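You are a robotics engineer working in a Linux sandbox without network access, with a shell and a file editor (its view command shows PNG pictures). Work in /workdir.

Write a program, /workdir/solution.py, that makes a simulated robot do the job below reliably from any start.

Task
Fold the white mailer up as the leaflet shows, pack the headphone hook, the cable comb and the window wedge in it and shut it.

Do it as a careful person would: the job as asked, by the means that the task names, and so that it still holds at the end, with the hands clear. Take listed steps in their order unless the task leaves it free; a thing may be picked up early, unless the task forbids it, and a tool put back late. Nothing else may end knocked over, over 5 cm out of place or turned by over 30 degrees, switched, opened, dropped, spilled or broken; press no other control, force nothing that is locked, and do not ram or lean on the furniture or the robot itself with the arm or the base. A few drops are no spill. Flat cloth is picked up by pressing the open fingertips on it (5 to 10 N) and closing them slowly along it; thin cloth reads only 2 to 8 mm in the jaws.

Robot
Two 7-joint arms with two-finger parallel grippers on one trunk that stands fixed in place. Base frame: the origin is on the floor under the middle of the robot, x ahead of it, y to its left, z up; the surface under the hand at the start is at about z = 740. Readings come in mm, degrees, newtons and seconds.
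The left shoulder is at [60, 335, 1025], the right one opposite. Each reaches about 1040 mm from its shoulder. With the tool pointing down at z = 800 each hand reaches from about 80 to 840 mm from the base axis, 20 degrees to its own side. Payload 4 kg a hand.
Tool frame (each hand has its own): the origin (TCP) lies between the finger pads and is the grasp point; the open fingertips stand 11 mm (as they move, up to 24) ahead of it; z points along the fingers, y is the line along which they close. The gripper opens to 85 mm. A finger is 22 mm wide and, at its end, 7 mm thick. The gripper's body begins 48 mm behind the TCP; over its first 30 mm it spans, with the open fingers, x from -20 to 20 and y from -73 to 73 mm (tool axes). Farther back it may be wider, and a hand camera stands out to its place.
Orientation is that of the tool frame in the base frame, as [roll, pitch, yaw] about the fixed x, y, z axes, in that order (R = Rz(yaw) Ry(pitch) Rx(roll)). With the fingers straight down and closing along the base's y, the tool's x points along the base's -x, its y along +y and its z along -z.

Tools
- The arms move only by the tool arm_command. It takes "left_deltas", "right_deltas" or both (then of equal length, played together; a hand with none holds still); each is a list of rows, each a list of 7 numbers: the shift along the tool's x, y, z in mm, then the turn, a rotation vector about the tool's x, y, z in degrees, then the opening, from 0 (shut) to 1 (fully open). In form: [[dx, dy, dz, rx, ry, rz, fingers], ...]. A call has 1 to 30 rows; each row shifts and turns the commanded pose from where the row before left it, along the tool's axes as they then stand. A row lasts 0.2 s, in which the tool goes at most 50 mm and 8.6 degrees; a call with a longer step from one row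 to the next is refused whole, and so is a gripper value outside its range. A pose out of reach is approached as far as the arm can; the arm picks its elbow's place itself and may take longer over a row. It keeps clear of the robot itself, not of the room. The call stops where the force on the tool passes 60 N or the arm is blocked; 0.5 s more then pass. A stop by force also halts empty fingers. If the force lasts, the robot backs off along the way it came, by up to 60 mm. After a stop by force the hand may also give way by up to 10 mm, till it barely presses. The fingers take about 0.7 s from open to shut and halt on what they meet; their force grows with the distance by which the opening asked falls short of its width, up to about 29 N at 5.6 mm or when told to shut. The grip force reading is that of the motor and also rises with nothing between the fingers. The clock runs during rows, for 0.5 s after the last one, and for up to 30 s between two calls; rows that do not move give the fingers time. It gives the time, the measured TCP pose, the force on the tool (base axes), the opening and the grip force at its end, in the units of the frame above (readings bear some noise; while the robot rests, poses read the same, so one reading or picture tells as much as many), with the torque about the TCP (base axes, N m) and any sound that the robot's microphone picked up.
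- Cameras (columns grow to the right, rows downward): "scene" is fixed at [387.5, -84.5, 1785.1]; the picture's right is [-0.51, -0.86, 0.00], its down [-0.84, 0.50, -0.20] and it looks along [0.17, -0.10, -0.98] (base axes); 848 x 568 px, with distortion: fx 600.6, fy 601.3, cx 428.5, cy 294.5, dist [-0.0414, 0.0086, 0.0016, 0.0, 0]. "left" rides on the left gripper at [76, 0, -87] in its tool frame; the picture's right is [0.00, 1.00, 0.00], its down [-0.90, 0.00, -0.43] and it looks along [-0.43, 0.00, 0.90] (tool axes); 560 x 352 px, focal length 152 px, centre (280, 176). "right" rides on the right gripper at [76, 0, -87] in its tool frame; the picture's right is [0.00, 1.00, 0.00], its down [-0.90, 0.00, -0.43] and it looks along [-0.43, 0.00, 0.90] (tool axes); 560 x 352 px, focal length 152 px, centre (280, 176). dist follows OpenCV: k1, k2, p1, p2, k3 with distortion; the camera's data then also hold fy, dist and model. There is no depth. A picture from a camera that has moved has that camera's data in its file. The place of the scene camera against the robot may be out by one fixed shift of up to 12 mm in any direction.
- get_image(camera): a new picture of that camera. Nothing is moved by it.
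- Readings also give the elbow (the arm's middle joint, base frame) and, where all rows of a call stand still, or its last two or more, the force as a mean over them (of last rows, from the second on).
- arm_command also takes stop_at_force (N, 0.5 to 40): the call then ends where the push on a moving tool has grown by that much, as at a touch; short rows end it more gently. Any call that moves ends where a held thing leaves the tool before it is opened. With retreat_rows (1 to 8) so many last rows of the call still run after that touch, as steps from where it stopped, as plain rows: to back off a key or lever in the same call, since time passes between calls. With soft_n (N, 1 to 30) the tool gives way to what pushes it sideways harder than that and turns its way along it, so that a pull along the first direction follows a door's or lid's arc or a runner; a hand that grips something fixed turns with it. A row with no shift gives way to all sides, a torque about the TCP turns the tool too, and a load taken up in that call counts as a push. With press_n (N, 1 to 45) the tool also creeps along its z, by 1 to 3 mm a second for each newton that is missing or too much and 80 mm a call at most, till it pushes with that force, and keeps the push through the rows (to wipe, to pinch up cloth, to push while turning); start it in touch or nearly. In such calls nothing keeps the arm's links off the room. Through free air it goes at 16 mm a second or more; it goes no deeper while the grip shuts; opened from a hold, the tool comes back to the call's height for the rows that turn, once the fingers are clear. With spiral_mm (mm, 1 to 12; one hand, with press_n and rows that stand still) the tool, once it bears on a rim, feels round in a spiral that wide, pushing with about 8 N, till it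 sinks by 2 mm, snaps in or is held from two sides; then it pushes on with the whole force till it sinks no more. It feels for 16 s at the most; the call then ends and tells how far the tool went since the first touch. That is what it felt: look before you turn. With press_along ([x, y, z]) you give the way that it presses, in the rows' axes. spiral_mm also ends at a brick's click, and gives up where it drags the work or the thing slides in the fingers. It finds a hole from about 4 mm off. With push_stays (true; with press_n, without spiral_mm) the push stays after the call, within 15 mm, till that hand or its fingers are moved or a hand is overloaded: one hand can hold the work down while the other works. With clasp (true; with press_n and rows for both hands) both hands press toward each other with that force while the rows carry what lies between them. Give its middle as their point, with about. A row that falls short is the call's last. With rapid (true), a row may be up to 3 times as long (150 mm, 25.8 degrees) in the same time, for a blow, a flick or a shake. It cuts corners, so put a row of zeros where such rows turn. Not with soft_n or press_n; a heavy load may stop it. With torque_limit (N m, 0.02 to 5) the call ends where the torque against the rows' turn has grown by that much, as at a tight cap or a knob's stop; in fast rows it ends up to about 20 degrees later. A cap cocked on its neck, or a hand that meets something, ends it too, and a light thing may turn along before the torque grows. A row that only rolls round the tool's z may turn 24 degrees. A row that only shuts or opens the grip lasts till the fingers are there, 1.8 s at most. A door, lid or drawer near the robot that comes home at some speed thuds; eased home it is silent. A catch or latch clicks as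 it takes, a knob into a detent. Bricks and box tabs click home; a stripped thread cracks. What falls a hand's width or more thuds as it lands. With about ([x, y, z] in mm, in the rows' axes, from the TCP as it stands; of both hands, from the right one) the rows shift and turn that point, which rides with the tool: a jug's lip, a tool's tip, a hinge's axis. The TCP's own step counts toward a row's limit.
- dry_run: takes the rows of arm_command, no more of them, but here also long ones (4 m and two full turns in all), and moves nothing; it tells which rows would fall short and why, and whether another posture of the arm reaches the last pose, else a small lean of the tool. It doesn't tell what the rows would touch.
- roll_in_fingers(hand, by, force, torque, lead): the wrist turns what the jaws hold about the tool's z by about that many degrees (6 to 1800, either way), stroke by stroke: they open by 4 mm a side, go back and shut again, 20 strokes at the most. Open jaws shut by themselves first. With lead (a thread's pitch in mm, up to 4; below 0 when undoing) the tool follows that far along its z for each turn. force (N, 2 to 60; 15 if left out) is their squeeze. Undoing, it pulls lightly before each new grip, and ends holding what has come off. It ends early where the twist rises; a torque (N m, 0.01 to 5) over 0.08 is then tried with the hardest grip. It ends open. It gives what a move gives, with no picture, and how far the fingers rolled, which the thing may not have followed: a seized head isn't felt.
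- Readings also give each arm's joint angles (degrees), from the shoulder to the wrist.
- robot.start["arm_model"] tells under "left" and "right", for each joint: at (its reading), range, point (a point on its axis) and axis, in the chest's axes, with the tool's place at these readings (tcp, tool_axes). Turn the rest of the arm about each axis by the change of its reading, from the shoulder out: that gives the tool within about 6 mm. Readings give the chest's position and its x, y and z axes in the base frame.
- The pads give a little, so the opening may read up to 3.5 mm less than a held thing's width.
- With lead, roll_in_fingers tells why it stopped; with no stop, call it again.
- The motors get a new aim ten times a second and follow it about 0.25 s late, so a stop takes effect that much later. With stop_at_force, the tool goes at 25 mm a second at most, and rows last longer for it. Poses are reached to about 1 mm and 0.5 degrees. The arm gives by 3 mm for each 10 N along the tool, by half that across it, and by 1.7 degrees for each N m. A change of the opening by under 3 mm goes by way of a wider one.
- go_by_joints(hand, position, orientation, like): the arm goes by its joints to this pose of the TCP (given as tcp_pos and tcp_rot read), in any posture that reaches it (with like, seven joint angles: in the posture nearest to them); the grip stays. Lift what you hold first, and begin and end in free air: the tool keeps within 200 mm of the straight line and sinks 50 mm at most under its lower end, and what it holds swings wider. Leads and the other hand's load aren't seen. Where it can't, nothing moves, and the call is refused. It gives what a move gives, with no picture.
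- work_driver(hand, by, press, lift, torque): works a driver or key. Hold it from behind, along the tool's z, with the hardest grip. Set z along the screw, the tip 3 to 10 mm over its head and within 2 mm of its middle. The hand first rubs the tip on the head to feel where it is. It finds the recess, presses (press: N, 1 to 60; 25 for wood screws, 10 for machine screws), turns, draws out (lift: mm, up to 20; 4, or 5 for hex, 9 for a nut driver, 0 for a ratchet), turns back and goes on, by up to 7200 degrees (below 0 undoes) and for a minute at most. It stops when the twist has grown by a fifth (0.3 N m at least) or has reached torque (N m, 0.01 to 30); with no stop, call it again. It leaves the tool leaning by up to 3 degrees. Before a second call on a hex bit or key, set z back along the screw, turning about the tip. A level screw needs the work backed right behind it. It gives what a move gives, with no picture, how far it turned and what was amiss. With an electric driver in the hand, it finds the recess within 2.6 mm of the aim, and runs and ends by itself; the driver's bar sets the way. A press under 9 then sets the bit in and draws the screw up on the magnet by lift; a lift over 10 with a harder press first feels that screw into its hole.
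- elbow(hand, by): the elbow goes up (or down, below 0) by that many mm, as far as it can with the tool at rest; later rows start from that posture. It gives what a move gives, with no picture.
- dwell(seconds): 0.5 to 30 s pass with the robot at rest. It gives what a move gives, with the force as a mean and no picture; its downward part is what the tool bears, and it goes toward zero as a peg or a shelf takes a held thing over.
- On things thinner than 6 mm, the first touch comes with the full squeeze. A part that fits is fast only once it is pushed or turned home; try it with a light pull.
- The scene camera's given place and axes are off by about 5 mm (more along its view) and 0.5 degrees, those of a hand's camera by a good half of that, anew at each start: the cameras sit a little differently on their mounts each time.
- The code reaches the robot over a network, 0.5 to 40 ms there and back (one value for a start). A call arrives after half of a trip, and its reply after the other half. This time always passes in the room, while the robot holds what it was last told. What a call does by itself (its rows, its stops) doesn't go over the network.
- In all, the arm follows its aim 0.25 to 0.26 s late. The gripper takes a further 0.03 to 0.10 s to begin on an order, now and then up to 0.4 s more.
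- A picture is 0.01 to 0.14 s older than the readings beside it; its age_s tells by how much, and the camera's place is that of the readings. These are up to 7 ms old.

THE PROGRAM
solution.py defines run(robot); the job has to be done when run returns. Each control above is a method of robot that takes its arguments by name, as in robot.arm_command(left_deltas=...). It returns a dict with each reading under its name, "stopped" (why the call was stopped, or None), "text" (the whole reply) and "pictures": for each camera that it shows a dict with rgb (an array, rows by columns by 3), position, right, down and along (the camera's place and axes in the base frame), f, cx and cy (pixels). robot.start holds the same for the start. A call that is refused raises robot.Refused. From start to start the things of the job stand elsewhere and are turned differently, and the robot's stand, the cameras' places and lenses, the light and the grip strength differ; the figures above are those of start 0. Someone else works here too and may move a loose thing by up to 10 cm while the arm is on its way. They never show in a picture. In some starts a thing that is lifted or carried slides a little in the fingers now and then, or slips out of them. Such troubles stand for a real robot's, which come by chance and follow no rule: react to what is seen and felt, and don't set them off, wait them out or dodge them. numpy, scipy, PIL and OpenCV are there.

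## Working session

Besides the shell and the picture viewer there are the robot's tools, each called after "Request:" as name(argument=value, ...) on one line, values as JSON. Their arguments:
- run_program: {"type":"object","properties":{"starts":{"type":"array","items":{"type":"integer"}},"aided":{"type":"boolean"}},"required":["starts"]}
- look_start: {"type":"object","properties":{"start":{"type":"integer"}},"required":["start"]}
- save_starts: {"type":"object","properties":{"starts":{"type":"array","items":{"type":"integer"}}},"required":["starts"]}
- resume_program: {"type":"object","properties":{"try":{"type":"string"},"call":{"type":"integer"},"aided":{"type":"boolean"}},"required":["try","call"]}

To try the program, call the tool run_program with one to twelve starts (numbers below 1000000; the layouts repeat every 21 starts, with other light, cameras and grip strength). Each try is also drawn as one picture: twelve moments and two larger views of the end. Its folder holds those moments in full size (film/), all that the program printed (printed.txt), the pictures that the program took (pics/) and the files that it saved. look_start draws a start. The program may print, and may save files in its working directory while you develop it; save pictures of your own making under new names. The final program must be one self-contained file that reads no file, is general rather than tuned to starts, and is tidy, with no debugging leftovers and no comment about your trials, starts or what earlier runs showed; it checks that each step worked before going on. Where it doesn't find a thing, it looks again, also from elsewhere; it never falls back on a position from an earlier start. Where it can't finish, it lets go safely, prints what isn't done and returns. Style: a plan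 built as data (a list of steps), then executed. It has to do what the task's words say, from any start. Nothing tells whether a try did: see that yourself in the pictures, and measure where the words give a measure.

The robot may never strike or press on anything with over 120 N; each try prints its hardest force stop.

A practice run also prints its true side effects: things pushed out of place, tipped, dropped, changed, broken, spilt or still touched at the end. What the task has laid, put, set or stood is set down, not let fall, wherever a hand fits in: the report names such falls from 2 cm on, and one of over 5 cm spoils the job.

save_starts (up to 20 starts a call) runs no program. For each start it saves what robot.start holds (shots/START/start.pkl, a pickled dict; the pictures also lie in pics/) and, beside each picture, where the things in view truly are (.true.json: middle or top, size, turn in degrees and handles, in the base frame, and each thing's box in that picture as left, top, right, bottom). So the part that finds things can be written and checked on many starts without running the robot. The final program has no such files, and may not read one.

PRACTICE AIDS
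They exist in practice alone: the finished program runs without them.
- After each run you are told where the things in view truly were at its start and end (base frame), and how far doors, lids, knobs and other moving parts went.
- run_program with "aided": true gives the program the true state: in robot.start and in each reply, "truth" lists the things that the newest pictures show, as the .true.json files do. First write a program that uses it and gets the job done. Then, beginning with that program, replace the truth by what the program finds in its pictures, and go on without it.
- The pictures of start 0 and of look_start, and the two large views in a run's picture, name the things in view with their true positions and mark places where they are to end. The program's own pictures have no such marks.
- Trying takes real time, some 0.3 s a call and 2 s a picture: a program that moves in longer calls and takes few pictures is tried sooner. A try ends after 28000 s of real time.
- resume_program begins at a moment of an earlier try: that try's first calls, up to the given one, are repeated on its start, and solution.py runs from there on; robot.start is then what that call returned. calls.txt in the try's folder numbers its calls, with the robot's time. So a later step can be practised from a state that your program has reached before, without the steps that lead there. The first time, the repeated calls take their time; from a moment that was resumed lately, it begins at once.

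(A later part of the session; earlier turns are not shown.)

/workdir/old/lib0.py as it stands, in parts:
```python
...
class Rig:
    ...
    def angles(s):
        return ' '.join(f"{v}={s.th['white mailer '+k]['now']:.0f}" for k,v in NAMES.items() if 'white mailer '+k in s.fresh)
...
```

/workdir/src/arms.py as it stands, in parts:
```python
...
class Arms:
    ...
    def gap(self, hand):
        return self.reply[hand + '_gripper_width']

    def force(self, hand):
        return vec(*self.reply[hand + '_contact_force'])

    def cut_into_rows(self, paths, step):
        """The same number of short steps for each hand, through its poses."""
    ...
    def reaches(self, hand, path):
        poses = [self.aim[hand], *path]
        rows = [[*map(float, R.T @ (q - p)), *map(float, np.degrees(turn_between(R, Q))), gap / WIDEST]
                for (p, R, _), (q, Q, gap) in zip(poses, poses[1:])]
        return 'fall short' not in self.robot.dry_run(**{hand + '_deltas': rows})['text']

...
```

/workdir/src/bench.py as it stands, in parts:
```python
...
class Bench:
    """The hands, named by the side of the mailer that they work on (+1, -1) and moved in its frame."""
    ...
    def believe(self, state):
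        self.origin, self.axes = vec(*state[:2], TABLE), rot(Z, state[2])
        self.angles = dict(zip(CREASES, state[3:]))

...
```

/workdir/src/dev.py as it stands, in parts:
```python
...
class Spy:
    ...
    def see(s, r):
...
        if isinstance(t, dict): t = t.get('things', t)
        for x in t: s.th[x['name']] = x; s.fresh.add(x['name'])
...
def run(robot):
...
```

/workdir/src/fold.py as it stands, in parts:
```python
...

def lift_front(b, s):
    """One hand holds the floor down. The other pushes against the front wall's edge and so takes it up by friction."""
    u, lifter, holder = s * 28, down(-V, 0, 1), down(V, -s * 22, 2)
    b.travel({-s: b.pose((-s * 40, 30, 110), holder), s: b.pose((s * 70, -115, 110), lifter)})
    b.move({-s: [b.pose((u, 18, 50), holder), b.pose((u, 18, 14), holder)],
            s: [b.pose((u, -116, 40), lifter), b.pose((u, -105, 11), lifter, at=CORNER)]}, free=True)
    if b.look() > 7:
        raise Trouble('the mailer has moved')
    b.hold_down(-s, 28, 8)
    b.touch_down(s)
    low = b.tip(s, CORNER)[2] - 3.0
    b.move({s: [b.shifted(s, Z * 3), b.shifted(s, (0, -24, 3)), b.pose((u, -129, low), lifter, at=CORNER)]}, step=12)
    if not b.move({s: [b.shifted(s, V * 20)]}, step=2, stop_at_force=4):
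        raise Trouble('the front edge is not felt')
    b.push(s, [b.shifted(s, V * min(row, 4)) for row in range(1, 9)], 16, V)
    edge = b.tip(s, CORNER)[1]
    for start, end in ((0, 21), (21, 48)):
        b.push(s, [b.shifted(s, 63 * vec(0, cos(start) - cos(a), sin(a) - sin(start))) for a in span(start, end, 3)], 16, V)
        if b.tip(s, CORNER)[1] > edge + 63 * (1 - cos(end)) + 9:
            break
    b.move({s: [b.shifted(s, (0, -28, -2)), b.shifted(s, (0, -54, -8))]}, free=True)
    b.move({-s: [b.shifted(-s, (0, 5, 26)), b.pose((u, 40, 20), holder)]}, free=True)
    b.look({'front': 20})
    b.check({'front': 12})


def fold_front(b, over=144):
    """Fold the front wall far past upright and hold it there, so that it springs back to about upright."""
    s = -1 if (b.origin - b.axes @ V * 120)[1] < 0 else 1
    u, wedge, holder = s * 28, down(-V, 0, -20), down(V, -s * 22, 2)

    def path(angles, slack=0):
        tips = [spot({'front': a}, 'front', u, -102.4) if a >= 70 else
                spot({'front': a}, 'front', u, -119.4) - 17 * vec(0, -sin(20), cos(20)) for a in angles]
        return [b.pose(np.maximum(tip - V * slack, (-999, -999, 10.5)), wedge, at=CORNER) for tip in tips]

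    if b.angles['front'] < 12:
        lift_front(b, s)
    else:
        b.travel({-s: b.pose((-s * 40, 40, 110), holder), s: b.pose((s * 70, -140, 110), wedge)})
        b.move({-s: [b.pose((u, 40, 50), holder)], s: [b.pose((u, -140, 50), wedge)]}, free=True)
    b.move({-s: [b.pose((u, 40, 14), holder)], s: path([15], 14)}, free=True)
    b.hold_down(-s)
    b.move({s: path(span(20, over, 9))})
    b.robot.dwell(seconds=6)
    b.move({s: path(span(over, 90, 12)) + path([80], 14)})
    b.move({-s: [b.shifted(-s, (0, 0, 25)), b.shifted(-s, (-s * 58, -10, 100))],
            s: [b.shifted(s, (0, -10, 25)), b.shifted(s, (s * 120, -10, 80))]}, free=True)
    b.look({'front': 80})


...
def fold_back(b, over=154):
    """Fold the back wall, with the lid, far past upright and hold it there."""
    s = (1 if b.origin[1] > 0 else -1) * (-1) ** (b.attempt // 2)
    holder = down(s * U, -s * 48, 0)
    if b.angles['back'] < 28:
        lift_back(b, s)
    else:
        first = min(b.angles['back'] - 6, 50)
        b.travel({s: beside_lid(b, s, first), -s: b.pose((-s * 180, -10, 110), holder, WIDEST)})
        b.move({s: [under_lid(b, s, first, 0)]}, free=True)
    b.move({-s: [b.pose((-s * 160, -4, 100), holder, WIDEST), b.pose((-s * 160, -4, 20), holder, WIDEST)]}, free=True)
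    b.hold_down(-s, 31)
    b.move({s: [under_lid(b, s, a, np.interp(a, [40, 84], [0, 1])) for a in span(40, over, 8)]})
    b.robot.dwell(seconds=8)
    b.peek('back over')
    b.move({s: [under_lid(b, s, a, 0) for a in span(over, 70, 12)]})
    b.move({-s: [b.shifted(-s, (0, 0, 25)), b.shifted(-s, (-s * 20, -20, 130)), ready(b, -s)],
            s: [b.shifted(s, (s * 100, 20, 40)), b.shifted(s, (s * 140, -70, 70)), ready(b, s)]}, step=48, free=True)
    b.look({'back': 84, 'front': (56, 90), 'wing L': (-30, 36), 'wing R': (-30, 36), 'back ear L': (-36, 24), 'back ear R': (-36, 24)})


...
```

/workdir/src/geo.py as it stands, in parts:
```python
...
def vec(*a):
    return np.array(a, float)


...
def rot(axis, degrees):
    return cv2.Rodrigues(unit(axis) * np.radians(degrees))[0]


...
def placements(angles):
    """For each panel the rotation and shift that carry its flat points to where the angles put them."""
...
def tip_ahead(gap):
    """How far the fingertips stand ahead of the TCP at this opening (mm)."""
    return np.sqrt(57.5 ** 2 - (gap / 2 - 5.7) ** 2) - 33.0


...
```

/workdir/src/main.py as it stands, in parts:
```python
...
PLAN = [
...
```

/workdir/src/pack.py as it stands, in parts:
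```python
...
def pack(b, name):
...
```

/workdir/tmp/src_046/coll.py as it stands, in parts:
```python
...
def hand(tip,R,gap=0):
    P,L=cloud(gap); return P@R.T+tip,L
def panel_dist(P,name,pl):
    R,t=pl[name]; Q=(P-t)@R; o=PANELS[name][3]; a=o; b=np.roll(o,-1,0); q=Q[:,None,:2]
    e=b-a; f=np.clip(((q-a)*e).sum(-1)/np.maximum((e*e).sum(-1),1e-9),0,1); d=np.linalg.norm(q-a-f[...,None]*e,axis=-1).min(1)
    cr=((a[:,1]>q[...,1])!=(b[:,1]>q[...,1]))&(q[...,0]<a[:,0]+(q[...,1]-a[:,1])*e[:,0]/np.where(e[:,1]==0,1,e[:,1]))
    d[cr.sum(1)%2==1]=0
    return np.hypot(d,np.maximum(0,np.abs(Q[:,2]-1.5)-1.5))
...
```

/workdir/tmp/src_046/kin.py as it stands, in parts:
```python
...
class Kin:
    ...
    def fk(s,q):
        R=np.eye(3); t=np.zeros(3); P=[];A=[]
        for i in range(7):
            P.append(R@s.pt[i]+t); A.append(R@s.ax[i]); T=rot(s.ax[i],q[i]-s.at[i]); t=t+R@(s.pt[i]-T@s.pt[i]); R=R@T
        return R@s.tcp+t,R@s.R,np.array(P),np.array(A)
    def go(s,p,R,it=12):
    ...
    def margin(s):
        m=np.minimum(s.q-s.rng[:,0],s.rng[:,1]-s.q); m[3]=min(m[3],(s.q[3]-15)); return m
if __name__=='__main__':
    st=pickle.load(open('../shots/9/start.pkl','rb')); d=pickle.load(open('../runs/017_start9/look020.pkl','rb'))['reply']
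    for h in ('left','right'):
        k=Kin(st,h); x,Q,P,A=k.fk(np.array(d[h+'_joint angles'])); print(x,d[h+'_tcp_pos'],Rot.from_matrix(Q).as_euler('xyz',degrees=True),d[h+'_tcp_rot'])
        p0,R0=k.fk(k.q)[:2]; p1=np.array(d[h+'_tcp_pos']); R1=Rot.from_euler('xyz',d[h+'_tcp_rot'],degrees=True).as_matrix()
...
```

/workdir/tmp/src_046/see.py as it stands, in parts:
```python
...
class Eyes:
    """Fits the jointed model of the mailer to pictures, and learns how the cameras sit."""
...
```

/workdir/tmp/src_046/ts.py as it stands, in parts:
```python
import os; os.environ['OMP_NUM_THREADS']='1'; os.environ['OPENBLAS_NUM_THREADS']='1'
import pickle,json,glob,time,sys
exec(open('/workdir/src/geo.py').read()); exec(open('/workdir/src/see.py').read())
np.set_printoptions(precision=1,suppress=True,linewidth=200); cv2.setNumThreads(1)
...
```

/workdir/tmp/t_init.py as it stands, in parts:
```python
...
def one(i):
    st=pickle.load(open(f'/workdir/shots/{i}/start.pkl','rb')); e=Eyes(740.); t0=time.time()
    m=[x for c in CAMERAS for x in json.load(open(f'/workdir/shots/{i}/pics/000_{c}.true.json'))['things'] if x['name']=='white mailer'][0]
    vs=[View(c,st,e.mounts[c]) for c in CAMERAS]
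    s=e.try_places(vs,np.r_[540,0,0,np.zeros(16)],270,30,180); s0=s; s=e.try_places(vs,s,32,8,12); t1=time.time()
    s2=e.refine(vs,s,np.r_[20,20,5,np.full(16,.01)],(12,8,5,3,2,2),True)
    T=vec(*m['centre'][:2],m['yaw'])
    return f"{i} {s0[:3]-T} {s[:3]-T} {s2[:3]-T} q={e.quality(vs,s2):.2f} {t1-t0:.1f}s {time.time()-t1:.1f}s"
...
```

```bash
    """The fingers squeeze the doubled wall shut low down. Then the hand leans back and its palm presses the tabs home."""
    def on_wall(v, z, gap, lean_u=0, lean_v=-6):
        return b.pose((s * 90.3, v, z), down(-V, s * lean_u, lean_v), gap)

    b.move({s: [astride(b, s, 146), astride(b, s, 152), pincer(b, s, vec(s * 67, 2, 11), 0, 29)]}, step=6)
    b.move({s: [pincer(b, s, vec(s * 72, 2, 11), 0, 24), pincer(b, s, vec(s * 78, 2, 11), 0, 17)]}, step=4)
    for rocking in ((0, 0, 0), (-8, 0, 5, 0, 0), (-10, 0, 6, 0, 0)):
        b.move({s: [on_wall(2, 12, 0, lean) for lean in rocking]})
        b.peek('squeezed')
        if b.arms.gap(b.hands[s]) > 13.5:
            continue
        b.move({s: [on_wall(2, 12, 13), on_wall(8, 24, 13), on_wall(41, 22, 13, 0, -33)]}, step=8)
        b.move({s: [on_wall(41, 12, 13, 0, -33), on_wall(41, 12, 6, 0, -33)]}, step=5)
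        for newtons in (24, 35, 41, 45):
            b.push(s, [b.shifted(s)] * 8, newtons, -Z, push_stays=True)
            if newtons > 30 and b.arms.clicks >= 2:
                break
        b.move({s: [b.shifted(s, gap=30)] * 2})
        b.move({s: [b.pose((s * 90.3, 33, 30), down(-V, 0, -33), 30)]}, step=8, free=True)
        if b.arms.clicks >= 2:
            b.angles.update({named(panel, s): 90 for panel in ('outer', 'top', 'inner')})
            return release_side(b, s)
        b.move({s: [on_wall(2, 26, 30), on_wall(2, 12, 26)]}, step=8)
    leave_inner(b, s)
    raise Trouble('the tabs have not clicked')


def close_side(b, s):
    """Raise a side wall, roll its inner wall over the ears and latch it. The first one needs the back wall set upright midway."""
    first, outer = b.angles[named('top', -s)] < 60, named('outer', s)
    if b.angles[outer] < 75:
        b.arms.clicks = 0
    if b.arms.clicks >= 2:
        return
    (hold_front if first else hold_side)(b, -s)
    bent = b.angles[named('top', s)] + b.angles[named('inner', s)] > 70
    if not bent:
        raise_side(b, s)
        bend_inner(b, s)
        if first:
            b.robot.dwell(seconds=3)
            leave_inner(b, s)
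    if first:
        right_back_wall(b, s)
    if first or bent:
        roll_side(b, s)
    latch_side(b, s)
    (release_front if first else release_side)(b, -s)
    stand_back(b)
    b.angles['front'] = 88
    b.look({outer: (40, 92)})
E
cat > src/pack.py <<'E'


# ---------------------------------------------------------------- packing
# name: point and width of the grip across it, and of the grip along it
GRIPS = {'headphone hook': (((6, 0), 40), ((0, 10), 70)),
         'cable comb': (((0, 0), 26), ((0, 0), 68)),
         'window wedge': (((-10, 0), 26), ((0, 0), 73))}
BERTHS = (47, -53, -7)
PLAIN_GRIPS = [(False, lean) for lean in (10, 0, 20)]
ALL_GRIPS = [(lengthwise, sign * lean) for lean in range(0, 50, 8) for lengthwise in (False, True) for sign in (1, -1)]
LOOKOUTS = [(480, 400), (640, 450), (620, 260), (420, 220)]


def find(b, name, cameras=CAMERAS):
    """Find a thing from where the hands are, else from other places. Returns the side of the hand that is to take it."""
    found = find_thing(b.views(cameras), name, WORK_PLACE)
    if found is None and cameras != CAMERAS:
        raise Trouble(f'the {name} is not under the hand')
    for x, y in LOOKOUTS:
        if found is None:
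            b.travel({s: upright(b, s, (x, -s * y, TABLE + 190), 20) for s in b.hands})
            found = find_thing(b.views(), name, WORK_PLACE)
    if found is None:
        raise Trouble(f'the {name} is not found')
    b.things[name] = found
    return 1 if found[0][1] < b.origin[1] else -1


def in_mailer(b, name):
    u, v, _ = (b.things[name][0] - b.origin) @ b.axes
    return abs(u) < 80 and abs(v) < 50


def clear_of_mailer(b, pose):
    """The least distance between the hand and the mailer, once that stands with its lid up."""
    p, R, gap = pose
    balls = np.array([(0, s * y, z, r) for s in (1, -1) for y, z, r in ((gap / 2 + 26, -15, 15), (52, -55, 24))]
                     + [(0, 0, -90, 42), (0, 0, -170, 50), (80, 0, -95, 28), (45, 0, -170, 45)], float)
    at = (p + balls[:, :3] @ R.T - b.origin) @ b.axes
    blocks = (((-95, -58, 0), (95, 62, 66)), ((-136, 45, 66), (136, 70, 170)), ((-80, 40, 170), (80, 75, 230)))
    gaps = [(np.linalg.norm(at - np.clip(at, *block), axis=1) - balls[:, 3]).min() for block in blocks]
    return min(gaps) if b.angles['back'] > 10 else np.inf


def backed_off(pose, by, gap=None):
    p, R, old_gap = pose
    return p - R @ Z * by, R, old_gap if gap is None else gap


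def comfortable(b, side, pose):
    """Whether the wrist can turn to this pose, reaches it with some room and keeps the hand off the mailer."""
    p, R, _ = pose
    toward = (SHOULDERS[b.hands[side]] - p) * vec(1, 1, 0)
    heading = np.degrees(np.arctan2(-side * np.cross(toward, R[:, 0])[2], toward @ R[:, 0]))
    return (not -160 < heading < -22 and 330 < np.linalg.norm(p - 308 * R @ Z + Z * 50 - SHOULDERS[b.hands[side]]) < 722
            and min(clear_of_mailer(b, pose), clear_of_mailer(b, backed_off(pose, 110))) > 4)


def grasp_pose(b, side, name, choices):
    """The first pose round the thing, of these (lengthwise, lean toward the camera), that is free and in reach."""
    (middle, axes), hand = b.things[name], b.hands[side]
    for lengthwise, lean in choices:
        point, width = GRIPS[name][lengthwise]
        if abs(axes[2, 2]) < 0.5 and not lengthwise:
            width = THICK
        tip = vec(*(middle + axes @ vec(*point, 0))[:2], TABLE + 3.5 + 11 * sin(abs(lean)))
        line = np.cross(Z, axes @ U) if lengthwise else axes @ U
        for camera in sorted((line, -line), key=lambda way: way @ (tip - SHOULDERS[hand])):
            R = rot(np.cross(Z, camera), lean) @ down(camera)
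            pose = tip - R @ Z * tip_ahead(width), R, width
            if comfortable(b, side, pose) and b.arms.reaches(hand, b.arms.swing(hand, backed_off(pose, 110)) + [pose]):
                return pose
    return None


def check_grip(b, side, name):
    if b.arms.gap(b.hands[side]) < 7:
        raise Trouble(f'the {name} is not in the fingers')


def take(b, side, name, choices):
    """Go to a thing, look at it again from close by, grip it and lift it a little. Returns the pose of the grip."""
    first = grasp_pose(b, side, name, choices)
    if first is None:
        raise Trouble(f'the {name} is out of reach')
    wide = min(WIDEST, first[2] + 34)
    b.travel({side: backed_off(first, 110, wide)})
    b.move({side: [backed_off(first, 45, wide)]}, step=25, free=True)
    find(b, name, [b.hands[side]])
    pose = grasp_pose(b, side, name, choices)
    if pose is None or np.linalg.norm(pose[0] - first[0]) > 25 or np.linalg.norm(turn_between(pose[1], first[1])) > 0.5:
        raise Trouble(f'the {name} has moved')
    p, R, width = pose
    b.move({side: [backed_off(pose, 30, wide)]}, free=True)
    b.approach(side, [(p, R, wide)])
    b.move({side: [(p, R, width + 4), (p, R, 0.0), (p, R, 0.0)]})
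    b.move({side: [(p + Z * 22, R, 0.0)]}, step=12)
    check_grip(b, side, name)
    return pose


def set_down(b, side, pose):
    """Lower the held thing till it stands, open the fingers a little and draw them out."""
    p, R, _ = pose
    b.move({side: [(p - Z * 4, R, 0.0)]}, step=4, stop_at_force=3)
    b.move({side: [b.shifted(side, Z * 1, min(WIDEST, b.arms.gap(b.hands[side]) + 11))] * 2})
    b.move({side: [backed_off(b.shifted(side), by) for by in (20, 110)]}, free=True)


def set_aside(b, side, name):
    """Lay a thing out of the way of the folding, where a plain grip reaches it."""
    hand = b.hands[side]
    p, R, width = take(b, side, name, ALL_GRIPS)
    others = [middle for other, (middle, _) in b.things.items() if other != name]

    def room(place):
        return min(120, np.linalg.norm(place - b.origin) - 210, *(np.linalg.norm(place - middle) for middle in others))

    places = [vec(x, -side * y, p[2]) for x in (560, 620, 680) for y in (390, 430, 470, 510)]
    square = np.degrees(np.arctan2(R[1, 0], -R[0, 0]))
    for place in sorted(places, key=lambda place: np.linalg.norm(place - p) / 10 - room(place)):
        for turn in (square, square + 180, 0):
            goal = place, rot(Z, turn) @ R, 0.0
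            path = b.arms.swing(hand, (place + Z * 22, *goal[1:]))
            if comfortable(b, side, goal) and b.arms.reaches(hand, path + [goal]):
                b.move({side: path}, step=30)
                check_grip(b, side, name)
                return set_down(b, side, goal)
    raise Trouble(f'there is no place for the {name}')


def clear_away(b, name):
    """A thing that lies where the blank or the hands will pass is laid aside."""
    side = find(b, name)
    if abs(b.things[name][0][1]) < 345 or grasp_pose(b, side, name, PLAIN_GRIPS) is None:
        b.travel({-side: upright(b, -side, (450, side * 330, TABLE + 190), 45)})
        set_aside(b, side, name)
        find(b, name)
        if abs(b.things[name][0][1]) < 330:
            raise Trouble(f'the {name} is still in the way')


def pack(b, name):
    """Set a thing in a free berth of the mailer. Near a side wall the hand leans away from that."""
    side = find(b, name)
    if in_mailer(b, name):
        return
    if grasp_pose(b, side, name, PLAIN_GRIPS) is None:
        set_aside(b, side, name)
        find(b, name)
    p, R, width = take(b, side, name, PLAIN_GRIPS)
    taken = [(b.things[other][0] - b.origin) @ b.axes @ U for other in b.things if in_mailer(b, other)]
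    u = max(BERTHS, key=lambda berth: min([38, *(abs(berth - other) for other in taken)]))
    lean, tilt = np.degrees(np.arccos(-R[2, 2])), -22 * np.sign(u) * (abs(u) > 20)
    along = (p + R @ Z * tip_ahead(width) - b.things[name][0]) @ unit(R[:, 0] * vec(1, 1, 0))
    goal = b.pose((u, lean / 3 - 4 - along, CARD + 3.5 + 11 * sin(lean) + (width / 2 + 2) * sin(abs(tilt))),
                  rot(V, tilt) @ down(-V, 0, -lean), width)

    def over(*shift):
        return goal[0] + b.axes @ vec(*shift), goal[1], 0.0

    b.travel({side: (over(side * 230 - u, -25, 24)[0], b.axes @ down(-V, 0, -lean), 0.0)})
    check_grip(b, side, name)
    b.move({side: [over(side * 165 - u, -25, 85), over(0, -25, 85), over(0, -4, 55), over(0, 0, 22)]}, step=30)
    check_grip(b, side, name)
    set_down(b, side, goal)
    stand_back(b)
    b.look()
    find(b, name)
    if not in_mailer(b, name):
        raise Trouble(f'the {name} is not in the mailer')
E
cat > src/shut.py <<'E'


# ---------------------------------------------------------------- shutting
def press_wall(b, s):
    """The shut fingers, leaning clear of the lid's way, press on a side wall's top."""
    axes = down(-V, s * 35, -8)
    b.travel({s: b.pose((s * 135, -15, 110), axes), -s: ready(b, -s)})
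    b.move({s: [b.pose((s * 94, -5, 80), axes), b.pose((s * 86.5, -5, 72), axes)]}, step=20, free=True)
    b.hold_down(s, 22, 0)
    b.look()


def leave_wall(b, s):
    b.move({s: [b.shifted(s, (s * 5, 0, 14)), b.shifted(s, (s * 60, -15, 40)), ready(b, s)]}, free=True)


def on_tuck(b, s, lid, tuck, gap=0.0, off=0.0):
    """The fingers round the tuck flap's corner, from the side."""
    angles = {**b.angles, 'lid': lid, 'tuck': tuck}
    x, z = vec(-s * sin(25), cos(25), 0), vec(-s * cos(25), -sin(25), 0)
    axes = placements(angles)['tuck'][0] @ np.stack([x, np.cross(z, x), z], 1)
    return b.pose(spot(angles, 'tuck', s * 54, 257, CARD / 2) - axes @ Z * off, axes, gap)


def fold_tuck(b, s, over=114):
    """Grip the tuck flap and roll it forward about its crease."""
    press_wall(b, -s)
    lid, first = b.angles['lid'], max(0, b.angles['tuck'])
    b.travel({s: on_tuck(b, s, lid, first, 56, 90)})
    b.move({s: [on_tuck(b, s, lid, first, 56)]}, step=25, free=True)
    b.move({s: [on_tuck(b, s, lid, first, gap) for gap in (25, 0, 0)]})
    b.move({s: [on_tuck(b, s, lid - np.interp(a, [50, over], [0, 11]), a) for a in span(first, over, 8)]})
    b.robot.dwell(seconds=2)
    b.peek('tuck over')
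    b.move({s: [on_tuck(b, s, lid - np.interp(a, [62, over], [0, 11]), a) for a in span(over, 62, 8)]})
    b.move({s: [on_tuck(b, s, lid, 62, 30), on_tuck(b, s, lid, 62, 30), on_tuck(b, s, lid, 62, 30, 90)]}, free=True)
    leave_wall(b, -s)
    stand_back(b)
    b.look({'tuck': 60})


def wing_pose(b, s, angle, giving, shift=(0, 0, 0)):
    """The shut fingers on the wing's outer face. The lid gives way: forward at first, backward at last."""
    axes, angles = down(-V, s * 50, np.interp(angle, [0, 90, 170], [12, -12, -42])), {**b.angles, named('wing', s): angle}
    if giving:
        angles.update(back=np.interp(angle, [70, 150], [91, 87]), lid=np.interp(angle, [50, 160], [17, 0]))
    return b.pose(against(angles, named('wing', s), s * 123, 178, axes) + vec(*shift), axes)


def fold_wing(b, s, over=170):
    """Sweep a wing of the lid far in, so that it springs back to a little more than square."""
    press_wall(b, -s)
    b.travel({s: wing_pose(b, s, 0, False, (s * 75, 22, 20))})
    b.move({s: [wing_pose(b, s, 0, False, (0, 22, 0))]}, free=True)
    b.move({s: [wing_pose(b, s, a, True) for a in span(12, over, 12)]})
    b.robot.dwell(seconds=3)
    b.peek('wing over')
    b.move({s: [wing_pose(b, s, a, True) for a in span(over, 85, 20)] + [wing_pose(b, s, 85, True, (s * 50, -10, 10)), ready(b, s)]},
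           free=True)
    leave_wall(b, -s)
    b.look({named('wing', s): 99})


def on_lid(b, s, lid, back, gap=80, lean=0, tuck=None, shift=(0, 0, 0)):
    """The open hand over the lid's edge: its far fingertip bears on the lid, so far `back` from the tuck flap.
    With an angle for that flap, the near fingertip bears on it."""
    angles = {'back': 91, 'lid': lid, 'tuck': tuck or 0}
    far = spot(angles, 'lid', s * 12, 228.7 - back)
    if tuck:
        across = far - spot(angles, 'tuck', s * 12, 268)
        gap, lean = np.linalg.norm(across), np.degrees(np.arctan2(across[2], across[1]))
    return b.pose(far - gap / 2 * vec(0, cos(lean), sin(lean)) + vec(*shift), down(-s * U, 0, -lean), gap)


def shut_lid(b, s):
    """One finger brings the lid down while the other bends the tuck flap in behind the front wall."""
    press_wall(b, -s)
    lid = min(45, b.angles['lid'] + b.angles['back'] - 91)
    b.travel({s: on_lid(b, s, lid, 22, 84, 8, shift=(s * 60, 8, 80))})
    b.move({s: [on_lid(b, s, lid, 22, 84, 8, shift=shift) for shift in ((0, 8, 70), (0, 10, 0))]}, step=25, free=True)
    b.move({s: [on_lid(b, s, a, np.interp(a, [20, 51], [22, 15]), 84, np.interp(a, [20, 51], [8, -3])) for a in span(lid, 51, 5)]})
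    b.move({s: [on_lid(b, s, 51, 15, gap, -3) for gap in (70, 54)]})
    b.peek('lid half down')
    b.move({s: [on_lid(b, s, 51, np.interp(a, [55, 118], [15, 36]), tuck=a) for a in span(55, 118, 5)]})
    b.peek('tuck in')
    b.move({s: [on_lid(b, s, a, 36, tuck=118) for a in span(51, 66, 3)]})
    b.peek('entered')
    b.move({s: [on_lid(b, s, a, 36, gap, lean) for a, gap, lean in ((66, 46, 28), (67, 54, 18), (68, 62, 10))]})
    b.move({s: [on_lid(b, s, a, 36, 62, np.interp(a, [68, 80], [10, 3])) for a in span(70, 91, 3)]})
    b.robot.dwell(seconds=5)
    b.peek('down')
    b.move({s: [b.shifted(s, shift) for shift in (Z * 4, Z * 10, Z * 20, (s * 30, -10, 90))] + [ready(b, s)]}, free=True)
    leave_wall(b, -s)
    b.angles.update(back=90, tuck=90)
    b.look({'lid': 90})
E
cat > src/main.py <<'E'


# ---------------------------------------------------------------- the plan
TRIES = 4
# What is to be done, the function that does it with its arguments, and the least angles that it must leave the creases at.
PLAN = [
    ('find the mailer', find_mailer, (), {}),
    *((f'get the {name} out of the way', clear_away, (name,), {}) for name in GRIPS),
    ('turn the blank to face the robot', turn_blank, (), {}),
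    ('fold the front wall up', fold_front, (), {'front': 60}),
    ('fold the back wall up', fold_back, (), {'back': 66}),
    ('slide the mailer between the hands', make_room, (), {}),
    ('fold the right ears in', fold_ears, (1,), {'front ear R': 72, 'back ear R': 72}),
    ('fold the left ears in', fold_ears, (-1,), {'front ear L': 72, 'back ear L': 72}),
    ('raise the left wall', lean_side, (-1,), {'outer L': 32}),
    ('raise the right wall and roll it in', close_side, (1,), {'outer R': 80}),
    ('roll the left wall in', close_side, (-1,), {'outer L': 80}),
    *((f'pack the {name}', pack, (name,), {}) for name in GRIPS),
    ('fold the tuck flap', fold_tuck, (1,), {'tuck': 40}),
    ('fold the right wing', fold_wing, (1,), {'wing R': 80}),
    ('fold the left wing', fold_wing, (-1,), {'wing L': 80}),
    ('shut the lid', shut_lid, (-1,), {'lid': 82}),
]


def clear_hands(b):
    """Set down and let go of whatever is held, draw both hands out and stand back."""
    def draw_out(side):
        hand = b.hands[side]
        b.arms.take_over(hand, pressing=False)
        if b.arms.gap(hand) > 7 and b.arms.aim[hand][2] == 0:
            b.move({side: [b.shifted(side, -Z * max(1, b.tip(side)[2] - 3))]}, step=5, stop_at_force=3)
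        if b.tip(side)[2] < 160:
            back = backed_off(b.shifted(side), 70, min(WIDEST, b.arms.gap(hand) + 28))
            b.move({side: [backed_off(b.shifted(side), 3, back[2])] * 2 + [back]}, step=25, free=True)
            b.move({side: [b.shifted(side, Z * max(1, 130 - b.tip(side)[2]))]}, free=True)

    for action in (lambda: draw_out(1), lambda: draw_out(-1), lambda: stand_back(b)):
        try:
            action()
        except (Trouble, b.robot.Refused) as trouble:
            print('clearing the hands:', trouble)


def carry_out(b, title, action, arguments, least):
    """Try a step till it is seen to have worked. Returns whether it has."""
    for b.attempt in range(TRIES):
        try:
            if b.attempt and action is not find_mailer:
                b.look({name: (-10, 104) for name in least})
            action(b, *arguments)
            b.check(least)
            return True
        except (Trouble, b.robot.Refused) as trouble:
            print(f'{title}: {trouble}')
            clear_hands(b)
    return False


def run(robot):
    bench = Bench(robot)
    for done, step in enumerate(PLAN):
        if not carry_out(bench, *step):
            print('Not done:', '; '.join(title for title, *_ in PLAN[done:]))
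            return
    print('The mailer is folded, packed and shut.')
E
cat > src/dev.py <<'E'


# ---------------------------------------------------------------- development hooks
import time, pickle, json, traceback, sys, builtins
np.set_printoptions(precision=1, suppress=True, linewidth=200)
TRUE = {'front wall': 'front', 'back wall': 'back', 'lid': 'lid', 'tuck flap': 'tuck'}
for _s in ('left', 'right'):
    for _a, _b in (('front ear', 'front ear'), ('back ear', 'back ear'), ('outer wall', 'outer'), ('wall top', 'top'), ('inner wall', 'inner'), ('lid wing', 'wing')):
        TRUE[f'{_s} {_a}'] = f'{_b} {_s[0].upper()}'
def short(n): return ''.join(w[0] for w in n.split()) if ' ' in n else n[0].upper()
def log(*a): open('log.txt', 'a').write(' '.join(map(str, a)) + '\n')
def print(*a): log(SPY.n, 'PRINT', *a)
def caller(skip):
    f = sys._getframe(2)
    while f.f_code.co_name in skip and f.f_back: f = f.f_back
    return f.f_code.co_name
class Spy:
    def __init__(s, robot):
        s.r = robot; s.start = robot.start; s.n = 0; s.th = {}; s.fresh = set(); s.b = None; s.Refused = robot.Refused; s.t0 = time.time(); s.pics = {}
    def see(s, r):
        t = r.get('truth') or []
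        if isinstance(t, dict): t = t.get('things', t)
        for x in t: s.th[x['name']] = x; s.fresh.add(x['name'])
    def __getattr__(s, name):
        def call(**kw):
            s.n += 1; r = getattr(s.r, name)(**kw)
            if name == 'dry_run':
                if 'every row' not in r['text']: log(s.n, 'DRY', r['text'][:120])
            elif name == 'get_image': s.see(r); s.pics.update(r['pictures'])
            else:
                s.fresh = set(); s.pics = {}
                b = s.b; old = b.arms.reply; b.arms.reply = r
                o = f"{s.n} {caller(('call', 'move', 'push', 'travel', '<dictcomp>', 'hold_down', 'touch_down', 'approach'))[:12]} t={r['time_s']:.0f}"
                for side, h in b.hands.items():
                    if h + '_deltas' in kw or name != 'arm_command':
                        o += f" |{'+' if side > 0 else '-'} {b.tip(side)} e{b.axes.T @ (b.arms.measured(h)[0] - b.arms.aim[h][0])} F{b.force(side)} g{b.arms.gap(h):.0f}"
                b.arms.reply = old
                extra = [l for l in r['text'].split('\n') if not l.startswith(('left_', 'right_', 'time_s', 'chest', 'left joints', 'right joints', 'stops so far'))]
                log(' '.join(o.split()), *[e[:18] if e.startswith('stopped in row') and 'as much' in e else e for e in extra])
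            return r
        return call
def dump(b, label, **more):
    s = SPY
    pickle.dump(dict(pics=s.pics, label=label, truth={k: s.th[k] for k in s.fresh}, fit=(b.eyes.mounts, b.state()), reply={k: v for k, v in b.arms.reply.items() if k.startswith(('left_', 'right_'))}, **more), open(f'look{s.n:03d}.pkl', 'wb'))
def true_angles(): return {v: SPY.th['white mailer ' + k]['now'] for k, v in TRUE.items() if 'white mailer ' + k in SPY.fresh}
def true_place(b):
    if 'white mailer' not in SPY.fresh: return ''
    m = SPY.th['white mailer']; d = b.state()[:3] - vec(*m['centre'][:2], m['yaw']); d[2] = (d[2] + 180) % 360 - 180
    return f"err{d} z{m['centre'][2]:.0f} tilt{m['tilt']}"
_look, _follow, _find, _fit_blank, _carry = Bench.look, Eyes.follow, find, fit_blank, carry_out
def follow(e, views, expected, limits):
    st = _follow(e, views, expected, limits); SPY.last = dict(expected=expected, limits=limits, q=e.quality(views, st)); return st
def look(b, changes=()):
    label = caller(())
    try: return _look(b, changes)
    finally:
        t = true_angles(); items = []
        for n, a in b.angles.items():
            if n in t and abs(t[n] - a) > 4: items.append(f'{short(n)}={a:.0f}/{t[n]:.0f}')
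            elif abs(a) > 3 and (n in SPY.last['limits'] or not ('ear' in n or abs(a - 90) < 4)): items.append(f'{short(n)}={a:.0f}' + ('' if n in t or not t else '?'))
        log(SPY.n, 'LOOK', label, *items, '|', b.state()[:3], f"q{SPY.last['q']:.2f}", true_place(b), f'({time.time() - SPY.t0:.0f}s)'); dump(b, label, **SPY.last)
def peek(b, label):
    if not PEEK or 'truth' not in SPY.start: return
    for c in HANDS: SPY.get_image(camera=c)
    log(SPY.n, 'PEEK', label, *[f'{short(n)}={a:.0f}' for n, a in true_angles().items() if abs(a) > 3 and not ('ear' in n and abs(a - 89) < 4)], '|', true_place(b)); dump(b, label)
def find(b, name, cameras=CAMERAS):
    try: return _find(b, name, cameras)
    finally:
        m, ax = b.things.get(name, (np.zeros(3), np.eye(3))); yaw = np.degrees(np.arctan2(ax[1, 0], ax[0, 0])); t = SPY.th.get(name)
        log(SPY.n, 'FIND', name, m, f'{yaw:.0f} up{ax[2, 2]:.0f}', f"true {t['centre']} {t['yaw']} {t['tilt']}" if name in SPY.fresh else ''); dump(b, 'find ' + name)
def fit_blank(b, views, least, search=()):
    _fit_blank(b, views, least, search); log(SPY.n, 'CAL', b.state()[:3], f'q{b.eyes.quality(views, b.state()):.2f}', true_place(b))
def carry_out(b, title, *a):
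    log(SPY.n, 'STEP', title); pickle.dump((b.state(), b.eyes.mounts, b.things), open(f'step{SPY.n:03d}.pkl', 'wb')); return _carry(b, title, *a)
Bench.look, Bench.peek, Eyes.follow, PEEK, RESUME = look, peek, follow, True, None
def run(robot):
    global SPY
    SPY = Spy(robot); b = SPY.b = Bench(SPY); first = 0
    try:
        if RESUME:
            SPY.n, first, state, mounts, things = RESUME; b.believe(np.array(state)); b.eyes.mounts = {k: np.array(v) for k, v in mounts.items()}
            b.things = {k: tuple(map(np.array, v)) for k, v in things.items()}
        for step in PLAN[first:]:
            if not carry_out(b, *step): return log(SPY.n, 'FAILED', step[0])
        log(SPY.n, 'DONE')
    except Exception: log(SPY.n, 'Error', traceback.format_exc()[-900:])
E
cat > mk.sh <<'E'
#!/bin/bash
# mk.sh [final | extra.py]
cd /workdir/src; ALL="geo.py see.py things.py arms.py bench.py fold.py pack.py shut.py main.py"
if [ "$1" = final ]; then cat $ALL | grep -v 'b\.peek(' > ../solution.py; else cat $ALL dev.py $1 > ../solution.py; fi; python3 -m py_compile ../solution.py
E
sed -i '1i import re\n' src/geo.py; ./mk.sh; python3 -m pyflakes solution.py 2>/dev/null | head
```

```text
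(no output)
```

```bash
cd /workdir; python3 - <<'E'
s=open('src/fold.py').read()
s=s.replace('''def lift_front(b, s):''','''def farther_side(b):
    """The side whose hand has farther to go to the front wall."""
    return -1 if (b.origin - b.axes @ V * 120)[1] < 0 else 1


def lift_front(b, s):''')
s=s.replace("    s = -1 if (b.origin - b.axes @ V * 120)[1] < 0 else 1\n","    s = farther_side(b)\n")
s=s.replace("s = (1 if b.origin[1] > 0 else -1) * (-1) ** (b.attempt // 2)","s = farther_side(b) * (-1) ** (b.attempt // 2)")
open('src/fold.py','w').write(s)
s=open('src/main.py').read()
s=s.replace("""    *((f'get the""","""    *((f'find the {name}', find, (name,), {}) for name in GRIPS),
    *((f'get the""")
s=s.replace("{'outer R': 80}","{'outer R': 80, 'inner R': 60}").replace("{'outer L': 80}","{'outer L': 80, 'inner L': 60}")
open('src/main.py','w').write(s)
s=open('src/dev.py').read()
s=s.replace("def run(robot):","PLAN = [(t, find if f is _find else f, a, l) for t, f, a, l in PLAN]\ndef run(robot):")
open('src/dev.py','w').write(s)
E
cat src/kin.py; cat > src/fake.py <<'E'
"""offline stand-in: runs solution.py's motions on the arm model; reports reach, joint margins, hand/arm clearance"""
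import sys,json,pickle,importlib.util,os,copy
os.environ['OMP_NUM_THREADS']='1'; os.environ['OPENBLAS_NUM_THREADS']='1'
from kin import *
import coll
from scipy.spatial import cKDTree
import types
src=''.join(open('/workdir/src/'+f).read() for f in 'geo.py see.py things.py arms.py bench.py fold.py pack.py shut.py main.py'.split())
open('/workdir/tmp/all.py','w').write(src)
sol=types.ModuleType('sol'); exec(compile(src,'/workdir/tmp/all.py','exec'),sol.__dict__)
def segd(a,b,c,d):
    P=np.linspace(a,b,12); Q=np.linspace(c,d,12); return np.linalg.norm(P[:,None]-Q[None],axis=-1).min()
def stack():
    f=sys._getframe(1); o=[]
    while f.f_back:
        if f.f_code.co_filename.endswith('all.py') and f.f_code.co_name not in('move','travel','push','hold_down','approach','run','carry_out','stand_back','<lambda>'): o.append(f)
        f=f.f_back
    return o
class Fake:
    Refused=sol.Trouble
    def __init__(s,i,hands=False):
        s.start=pickle.load(open(f'/workdir/shots/{i}/start.pkl','rb')); s.k={h:Kin(s.start,h) for h in sol.HANDS}; s.th={}
        for c in ['scene','left','right']:
            for t in json.load(open(f'/workdir/shots/{i}/pics/000_{c}.true.json'))['things']: s.th[t['name']]=t
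        s.c={h:list(s.k[h].fk(s.k[h].q)[:2])+[85.] for h in s.k}; s.t=0; s.rep={}; s.hands=hands; s.held=None; s.out=[]
        s.things={n:(sol.vec(*s.th[n]['centre']),sol.rot(sol.Z,s.th[n]['yaw']-10.5*('wedge' in n))) for n in sol.GRIPS}
        s.start.update(s.reply())
    def reply(s,stopped=None,text=''):
        r=dict(stopped=stopped,text=stopped or text,time_s=s.t)
        for h,(p,R,g) in s.c.items():
            r.update({h+'_tcp_pos':list(p),h+'_tcp_rot':list(Rot.from_matrix(R).as_euler('xyz',degrees=True)),h+'_gripper_width':max(g,26 if s.held and s.held[0]==h else 0),h+'_contact_force':[0,0,0],h+'_joint angles':list(s.k[h].q),h+'_grasp_force':0,h+'_torque':[0,0,0]})
        return r
    def note(s,key,val,info=''):
        f=stack()[0]; d=s.rep.setdefault(f.f_code.co_name,{})
        if key not in d or val<d[key][0]: d[key]=(val,f'{info}@{f.f_lineno}')
    def arm_command(s,**kw):
        rows={h:kw[h+'_deltas'] for h in s.k if kw.get(h+'_deltas')}; n=len(next(iter(rows.values()))); stop=None; fn=stack()[0].f_code.co_name
        if kw.get('stop_at_force',9)<=4: n=max(1,int(n*(.85 if fn=='set_down' else .55))); stop='stopped in row: as much'
        for i in range(n):
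            for h in rows:
                r=rows[h][i]; p,R,g=s.c[h]; p=p+R@r[:3]; R=R@Rot.from_rotvec(r[3:6],degrees=True).as_matrix(); s.c[h]=[p,R,r[6]*85]
                assert np.linalg.norm(r[:3])<=50 and np.linalg.norm(r[3:6])<=8.6 and -1e-9<=r[6]<=1+1e-9,(fn,r)
                e=s.k[h].go(p,R); m=s.k[h].margin()
                s.note('short',-(e[0]+e[1]*3),h[0]); s.note('joint',m.min(),f'{h[0]}{m.argmin()+1}')
                if fn=='take' and r[6]==0 and not s.held:
                    nm=min(s.things,key=lambda k:np.linalg.norm(s.things[k][0]-p)); s.held=(h,nm,R.T@(s.things[nm][0]-p),R.T@s.things[nm][1])
                if s.held and s.held[0]==h and r[6]>.2:
                    ax=R@s.held[3]; s.things[s.held[1]]=(p+R@s.held[2],sol.rot(sol.Z,np.degrees(np.arctan2(ax[1,0],ax[0,0])))); s.out.append(f'{s.held[1].split()[1]}>{s.things[s.held[1]][0][:2].round()}'); s.held=None
            if i%3==0 or i==n-1:
                PL,PR=[s.k[h].fk(s.k[h].q)[2] for h in ('left','right')]
                s.note('arms',min(segd(PL[a],PL[a+2],PR[b],PR[b+2]) for a in (1,3) for b in (1,3))-100)
                s.note('low',min(PL[3,2],PL[5,2],PR[3,2],PR[5,2])-740-50)
        s.t+=n*.2+.5
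        return s.reply(stop,'click click' if kw.get('press_n')==35 else '')
    def dry_run(s,**kw):
        (key,rows),=kw.items(); h=key[:-7]; k=copy.deepcopy(s.k[h]); p,R,g=s.c[h]
        for r in rows:
            n=int(max(np.linalg.norm(r[:3])/50,np.linalg.norm(r[3:6])/9))+1; p0,R0=p,R
            for f in np.arange(1,n+1)/n:
                p=p0+R0@r[:3]*f; R=R0@Rot.from_rotvec(np.array(r[3:6])*f,degrees=True).as_matrix(); e=k.go(p,R)
                if e[0]+3*e[1]>2: return dict(text='fall short')
        return dict(text='')
    def dwell(s,seconds): s.t+=seconds; return s.reply()
    def go_by_joints(s,hand,position,orientation,like):
        k=s.k[hand]; k.q=np.array(like,float); R=Rot.from_euler('xyz',orientation,degrees=True).as_matrix(); k.go(np.array(position),R,60); s.c[hand][:2]=np.array(position),R; return s.reply()
def look(b,changes=()):
    b.angles.update({k:v for k,v in dict(changes).items() if np.ndim(v)==0}); return 0
def fit_blank(b,*a):
    m=b.robot.th['white mailer']; b.believe(np.r_[m['centre'][:2],m['yaw'],np.zeros(16)])
sol.Bench.look=look; sol.Bench.peek=lambda *a:None; sol.Bench.views=lambda b,c=():[b.robot]; sol.fit_blank=fit_blank
sol.find_thing=lambda v,name,near:v[0].things[name]; sol.Eyes.try_places=lambda e,v,st,*a:st
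_move=sol.Bench.move
def move(b,paths,**o):
    f=b.robot
    if f.hands:
        fr=stack()[0]
        rows=b.arms.cut_into_rows({b.hands[k]:v for k,v in paths.items()},15); best=(99,''); pl=sol.placements(b.angles); hb=(99,''); n=len(next(iter(rows.values())))
        for i in range(n):
            C={}
            for h in sol.HANDS:
                p,R,g=rows[h][i] if h in rows else b.arms.aim[h]
                P,L=coll.hand(b.axes.T@(p+R[:,2]*tip_ahead(g)-b.origin),b.axes.T@R,g); C[h]=P,L=P[::2],L[::2]
                if h in rows and (o.get('free') or o.get('stop_at_force')==8 or fr.f_code.co_name=='pack') and i>=min(2,n-1):
                    for nm in sol.PANELS:
                        d=coll.panel_dist(P[P[:,2]<250],nm,pl) if (P[:,2]<250).any() else np.array([99]); j=d.argmin()
                        if d[j]<best[0]: best=(d[j],f'{h[0]}:{L[P[:,2]<250][j]}/{nm} {i}/{n}')
            d,j=cKDTree(C['left'][0]).query(C['right'][0],distance_upper_bound=40); k=d.argmin()
            if d[k]<hb[0]: hb=(d[k],f"{C['left'][1][j[k]]}-{C['right'][1][k]} {i}/{n}")
        if best[0]<3 or hb[0]<18: print(f'   {fr.f_code.co_name}@{fr.f_lineno}',f'card {best[0]:.0f} {best[1]}' if best[0]<3 else '',f'HANDS {hb[0]:.0f} {hb[1]}' if hb[0]<18 else '')
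    return _move(b,paths,**o)
sol.Bench.move=move
def one(i):
    f=Fake(i,hands=i==9 and 'C' in os.environ); sol.print=lambda *a:f.out.append(' '.join(map(str,a))[:70]) if 'is folded' not in a[0] else 0; sol.run(f); o=f'{i} t={f.t:.0f} '
    lim=dict(short=-1,joint=4,arms=20,hands=25,low=40)
    for fn,d in f.rep.items():
        x=[f'{k}={v:.0f}({w})' for k,(v,w) in d.items() if v<lim[k]]
        if x: o+=f' [{fn}: '+' '.join(x)+']'
    return o+' '+' '.join(f.out[:-3] if len(f.out)<7 else f.out).replace('.','')
if __name__=='__main__':
    from multiprocessing import Pool
    for o in Pool(2).imap(one,[int(a) for a in sys.argv[1:]] or range(21)): print(o,flush=True)
E
./mk.sh; cd src; time C=1 python3 -u fake.py 9 0
```

```text
"""offline arm model: follows tool poses with least joint motion and reports joint margins"""
from geo import *
import pickle
class Kin:
    def __init__(s,start,hand):
        m=start['arm_model'][hand]; s.at=np.array(m['at']); s.rng=np.array(m['range']); c=vec(0,0,1024.8)
        s.pt=np.array(m['point'])+c; s.ax=np.array(m['axis']); s.tcp=np.array(m['tcp'])+c; s.R=np.array(m['tool_axes']).T; s.q=s.at.copy()
    def fk(s,q):
        R=np.eye(3); t=np.zeros(3); P=[];A=[]
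        for i in range(7):
            P.append(R@s.pt[i]+t); A.append(R@s.ax[i]); T=rot(s.ax[i],q[i]-s.at[i]); t=t+R@(s.pt[i]-T@s.pt[i]); R=R@T
        return R@s.tcp+t,R@s.R,np.array(P),np.array(A)
    def go(s,p,R,it=12):
        for _ in range(it):
            x,Q,P,A=s.fk(s.q); e=np.r_[(p-x)/300,Rot.from_matrix(R@Q.T).as_rotvec()]
            if np.abs(e).max()<5e-4: break
            J=np.vstack([np.cross(A,x-P).T/300,A.T]); mid=s.rng.mean(1); half=np.diff(s.rng)[:,0]/2
            near=np.clip((np.abs(s.q-mid)-(half-15))/15,0,1)*np.sign(s.q-mid)
            Ji=J.T@np.linalg.inv(J@J.T+1e-4*np.eye(6)); dq=Ji@e-(np.eye(7)-Ji@J)@near*0.03
            dq*=min(1,0.2/np.abs(dq).max()); s.q=np.clip(s.q+np.degrees(dq),*s.rng.T)
        x,Q,P,A=s.fk(s.q); s.P=P
        return np.linalg.norm(p-x),np.degrees(Rot.from_matrix(R@Q.T).magnitude())
    def margin(s):
        m=np.minimum(s.q-s.rng[:,0],s.rng[:,1]-s.q); m[3]=min(m[3],(s.q[3]-15)); return m
if __name__=='__main__':
    st=pickle.load(open('../shots/9/start.pkl','rb')); d=pickle.load(open('../runs/017_start9/look020.pkl','rb'))['reply']
    for h in ('left','right'):
        k=Kin(st,h); x,Q,P,A=k.fk(np.array(d[h+'_joint angles'])); print(x,d[h+'_tcp_pos'],Rot.from_matrix(Q).as_euler('xyz',degrees=True),d[h+'_tcp_rot'])
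        p0,R0=k.fk(k.q)[:2]; p1=np.array(d[h+'_tcp_pos']); R1=Rot.from_euler('xyz',d[h+'_tcp_rot'],degrees=True).as_matrix()
        rv=Rot.from_matrix(R0.T@R1).as_rotvec()
        if h=='left': rv=rv*(1 if True else -1)
        for f in np.linspace(0,1,30): e=k.go(p0+f*(p1-p0),R0@Rot.from_rotvec(f*rv).as_matrix())
        print(e,k.q.round(0),d[h+'_joint angles'])
   spread_walls@963 card 0 l:link/lid 2/9 
   spread_walls@963 card 2 r:link/back 8/9 
   right_back_wall@947 card 0 r:link/wing R 6/8 
   right_back_wall@949 card 0 r:pad/lid 2/30 
   latch_side@1126 card 0 r:pad/outer R 1/2 
   latch_side@1126 card 0 l:link/top L 1/2 
   press_wall@1337 card 1 l:pad/top L 4/5 
   press_wall@1337 card 1 l:pad/top L 4/5 
   press_wall@1337 card 1 r:pad/top R 4/5 
   press_wall@1337 card 1 r:pad/top R 4/5 
   shut_lid@1409 card 0 l:palm/tuck 9/10 
   shut_lid@1417  HANDS 9 cam-link 4/5
   shut_lid@1418  HANDS 1 cam-link 7/8
   shut_lid@1421  HANDS 1 cam-link 0/22
9 t=491  [take: joint=0(r7@1245)] [fold_tuck: joint=0(r7@1361)] [fold_wing: joint=4(l7@1382)] hook>[ 626 -390] comb>[680 390] wedge>[ 630 -510]
0 t=481  [take: joint=2(l7@1245)] [fold_ears: joint=0(l7@985)] [press_wall: joint=0(l7@1336)] [fold_tuck: joint=0(r7@1361)] [fold_wing: joint=2(l7@1384)] comb>[620 390] wedge>[ 682 -390]
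real	1m11.291s
user	1m11.464s
sys	0m2.111s
```

```bash
cd /workdir; sed -i 's/s \* 12, 228.7 - back/s * 28, 228.7 - back/; s/s \* 12, 268/s * 28, 268/; s/down(-V, s \* 35, -8)/down(-V, s * 39, -8)/' src/shut.py; ./mk.sh; cd src; (C=1 python3 -u fake.py 9 8 | grep -v "card [0-9] .:\(pad\|link\)/[a-zA-Z ]*[0-9/]* $"); nohup python3 -u fake.py 1 2 3 4 5 6 7 10 11 12 13 14 15 16 17 18 19 20 > ../tmp/fake.txt 2>&1 &
```

```text
   shut_lid@1409 card 0 l:palm/tuck 9/10 
9 t=491  [take: joint=0(r7@1245)] [press_wall: joint=4(l7@1336)] [fold_tuck: joint=0(r7@1361)] hook>[ 626 -390] comb>[680 390] wedge>[ 630 -510]
8 t=526  [lift_front: joint=2(r4@793)] [fold_front: joint=3(r4@836)] [grip_front: joint=2(r4@844)] [fold_ears: joint=0(l7@985)] [press_wall: joint=0(l7@1336)] [fold_tuck: joint=0(r7@1361)] hook>[ 554 -390] comb>[560 390] wedge>[ 670 -390]
```

```bash
cd /workdir; ./mk.sh
```

```text
(no output)
```

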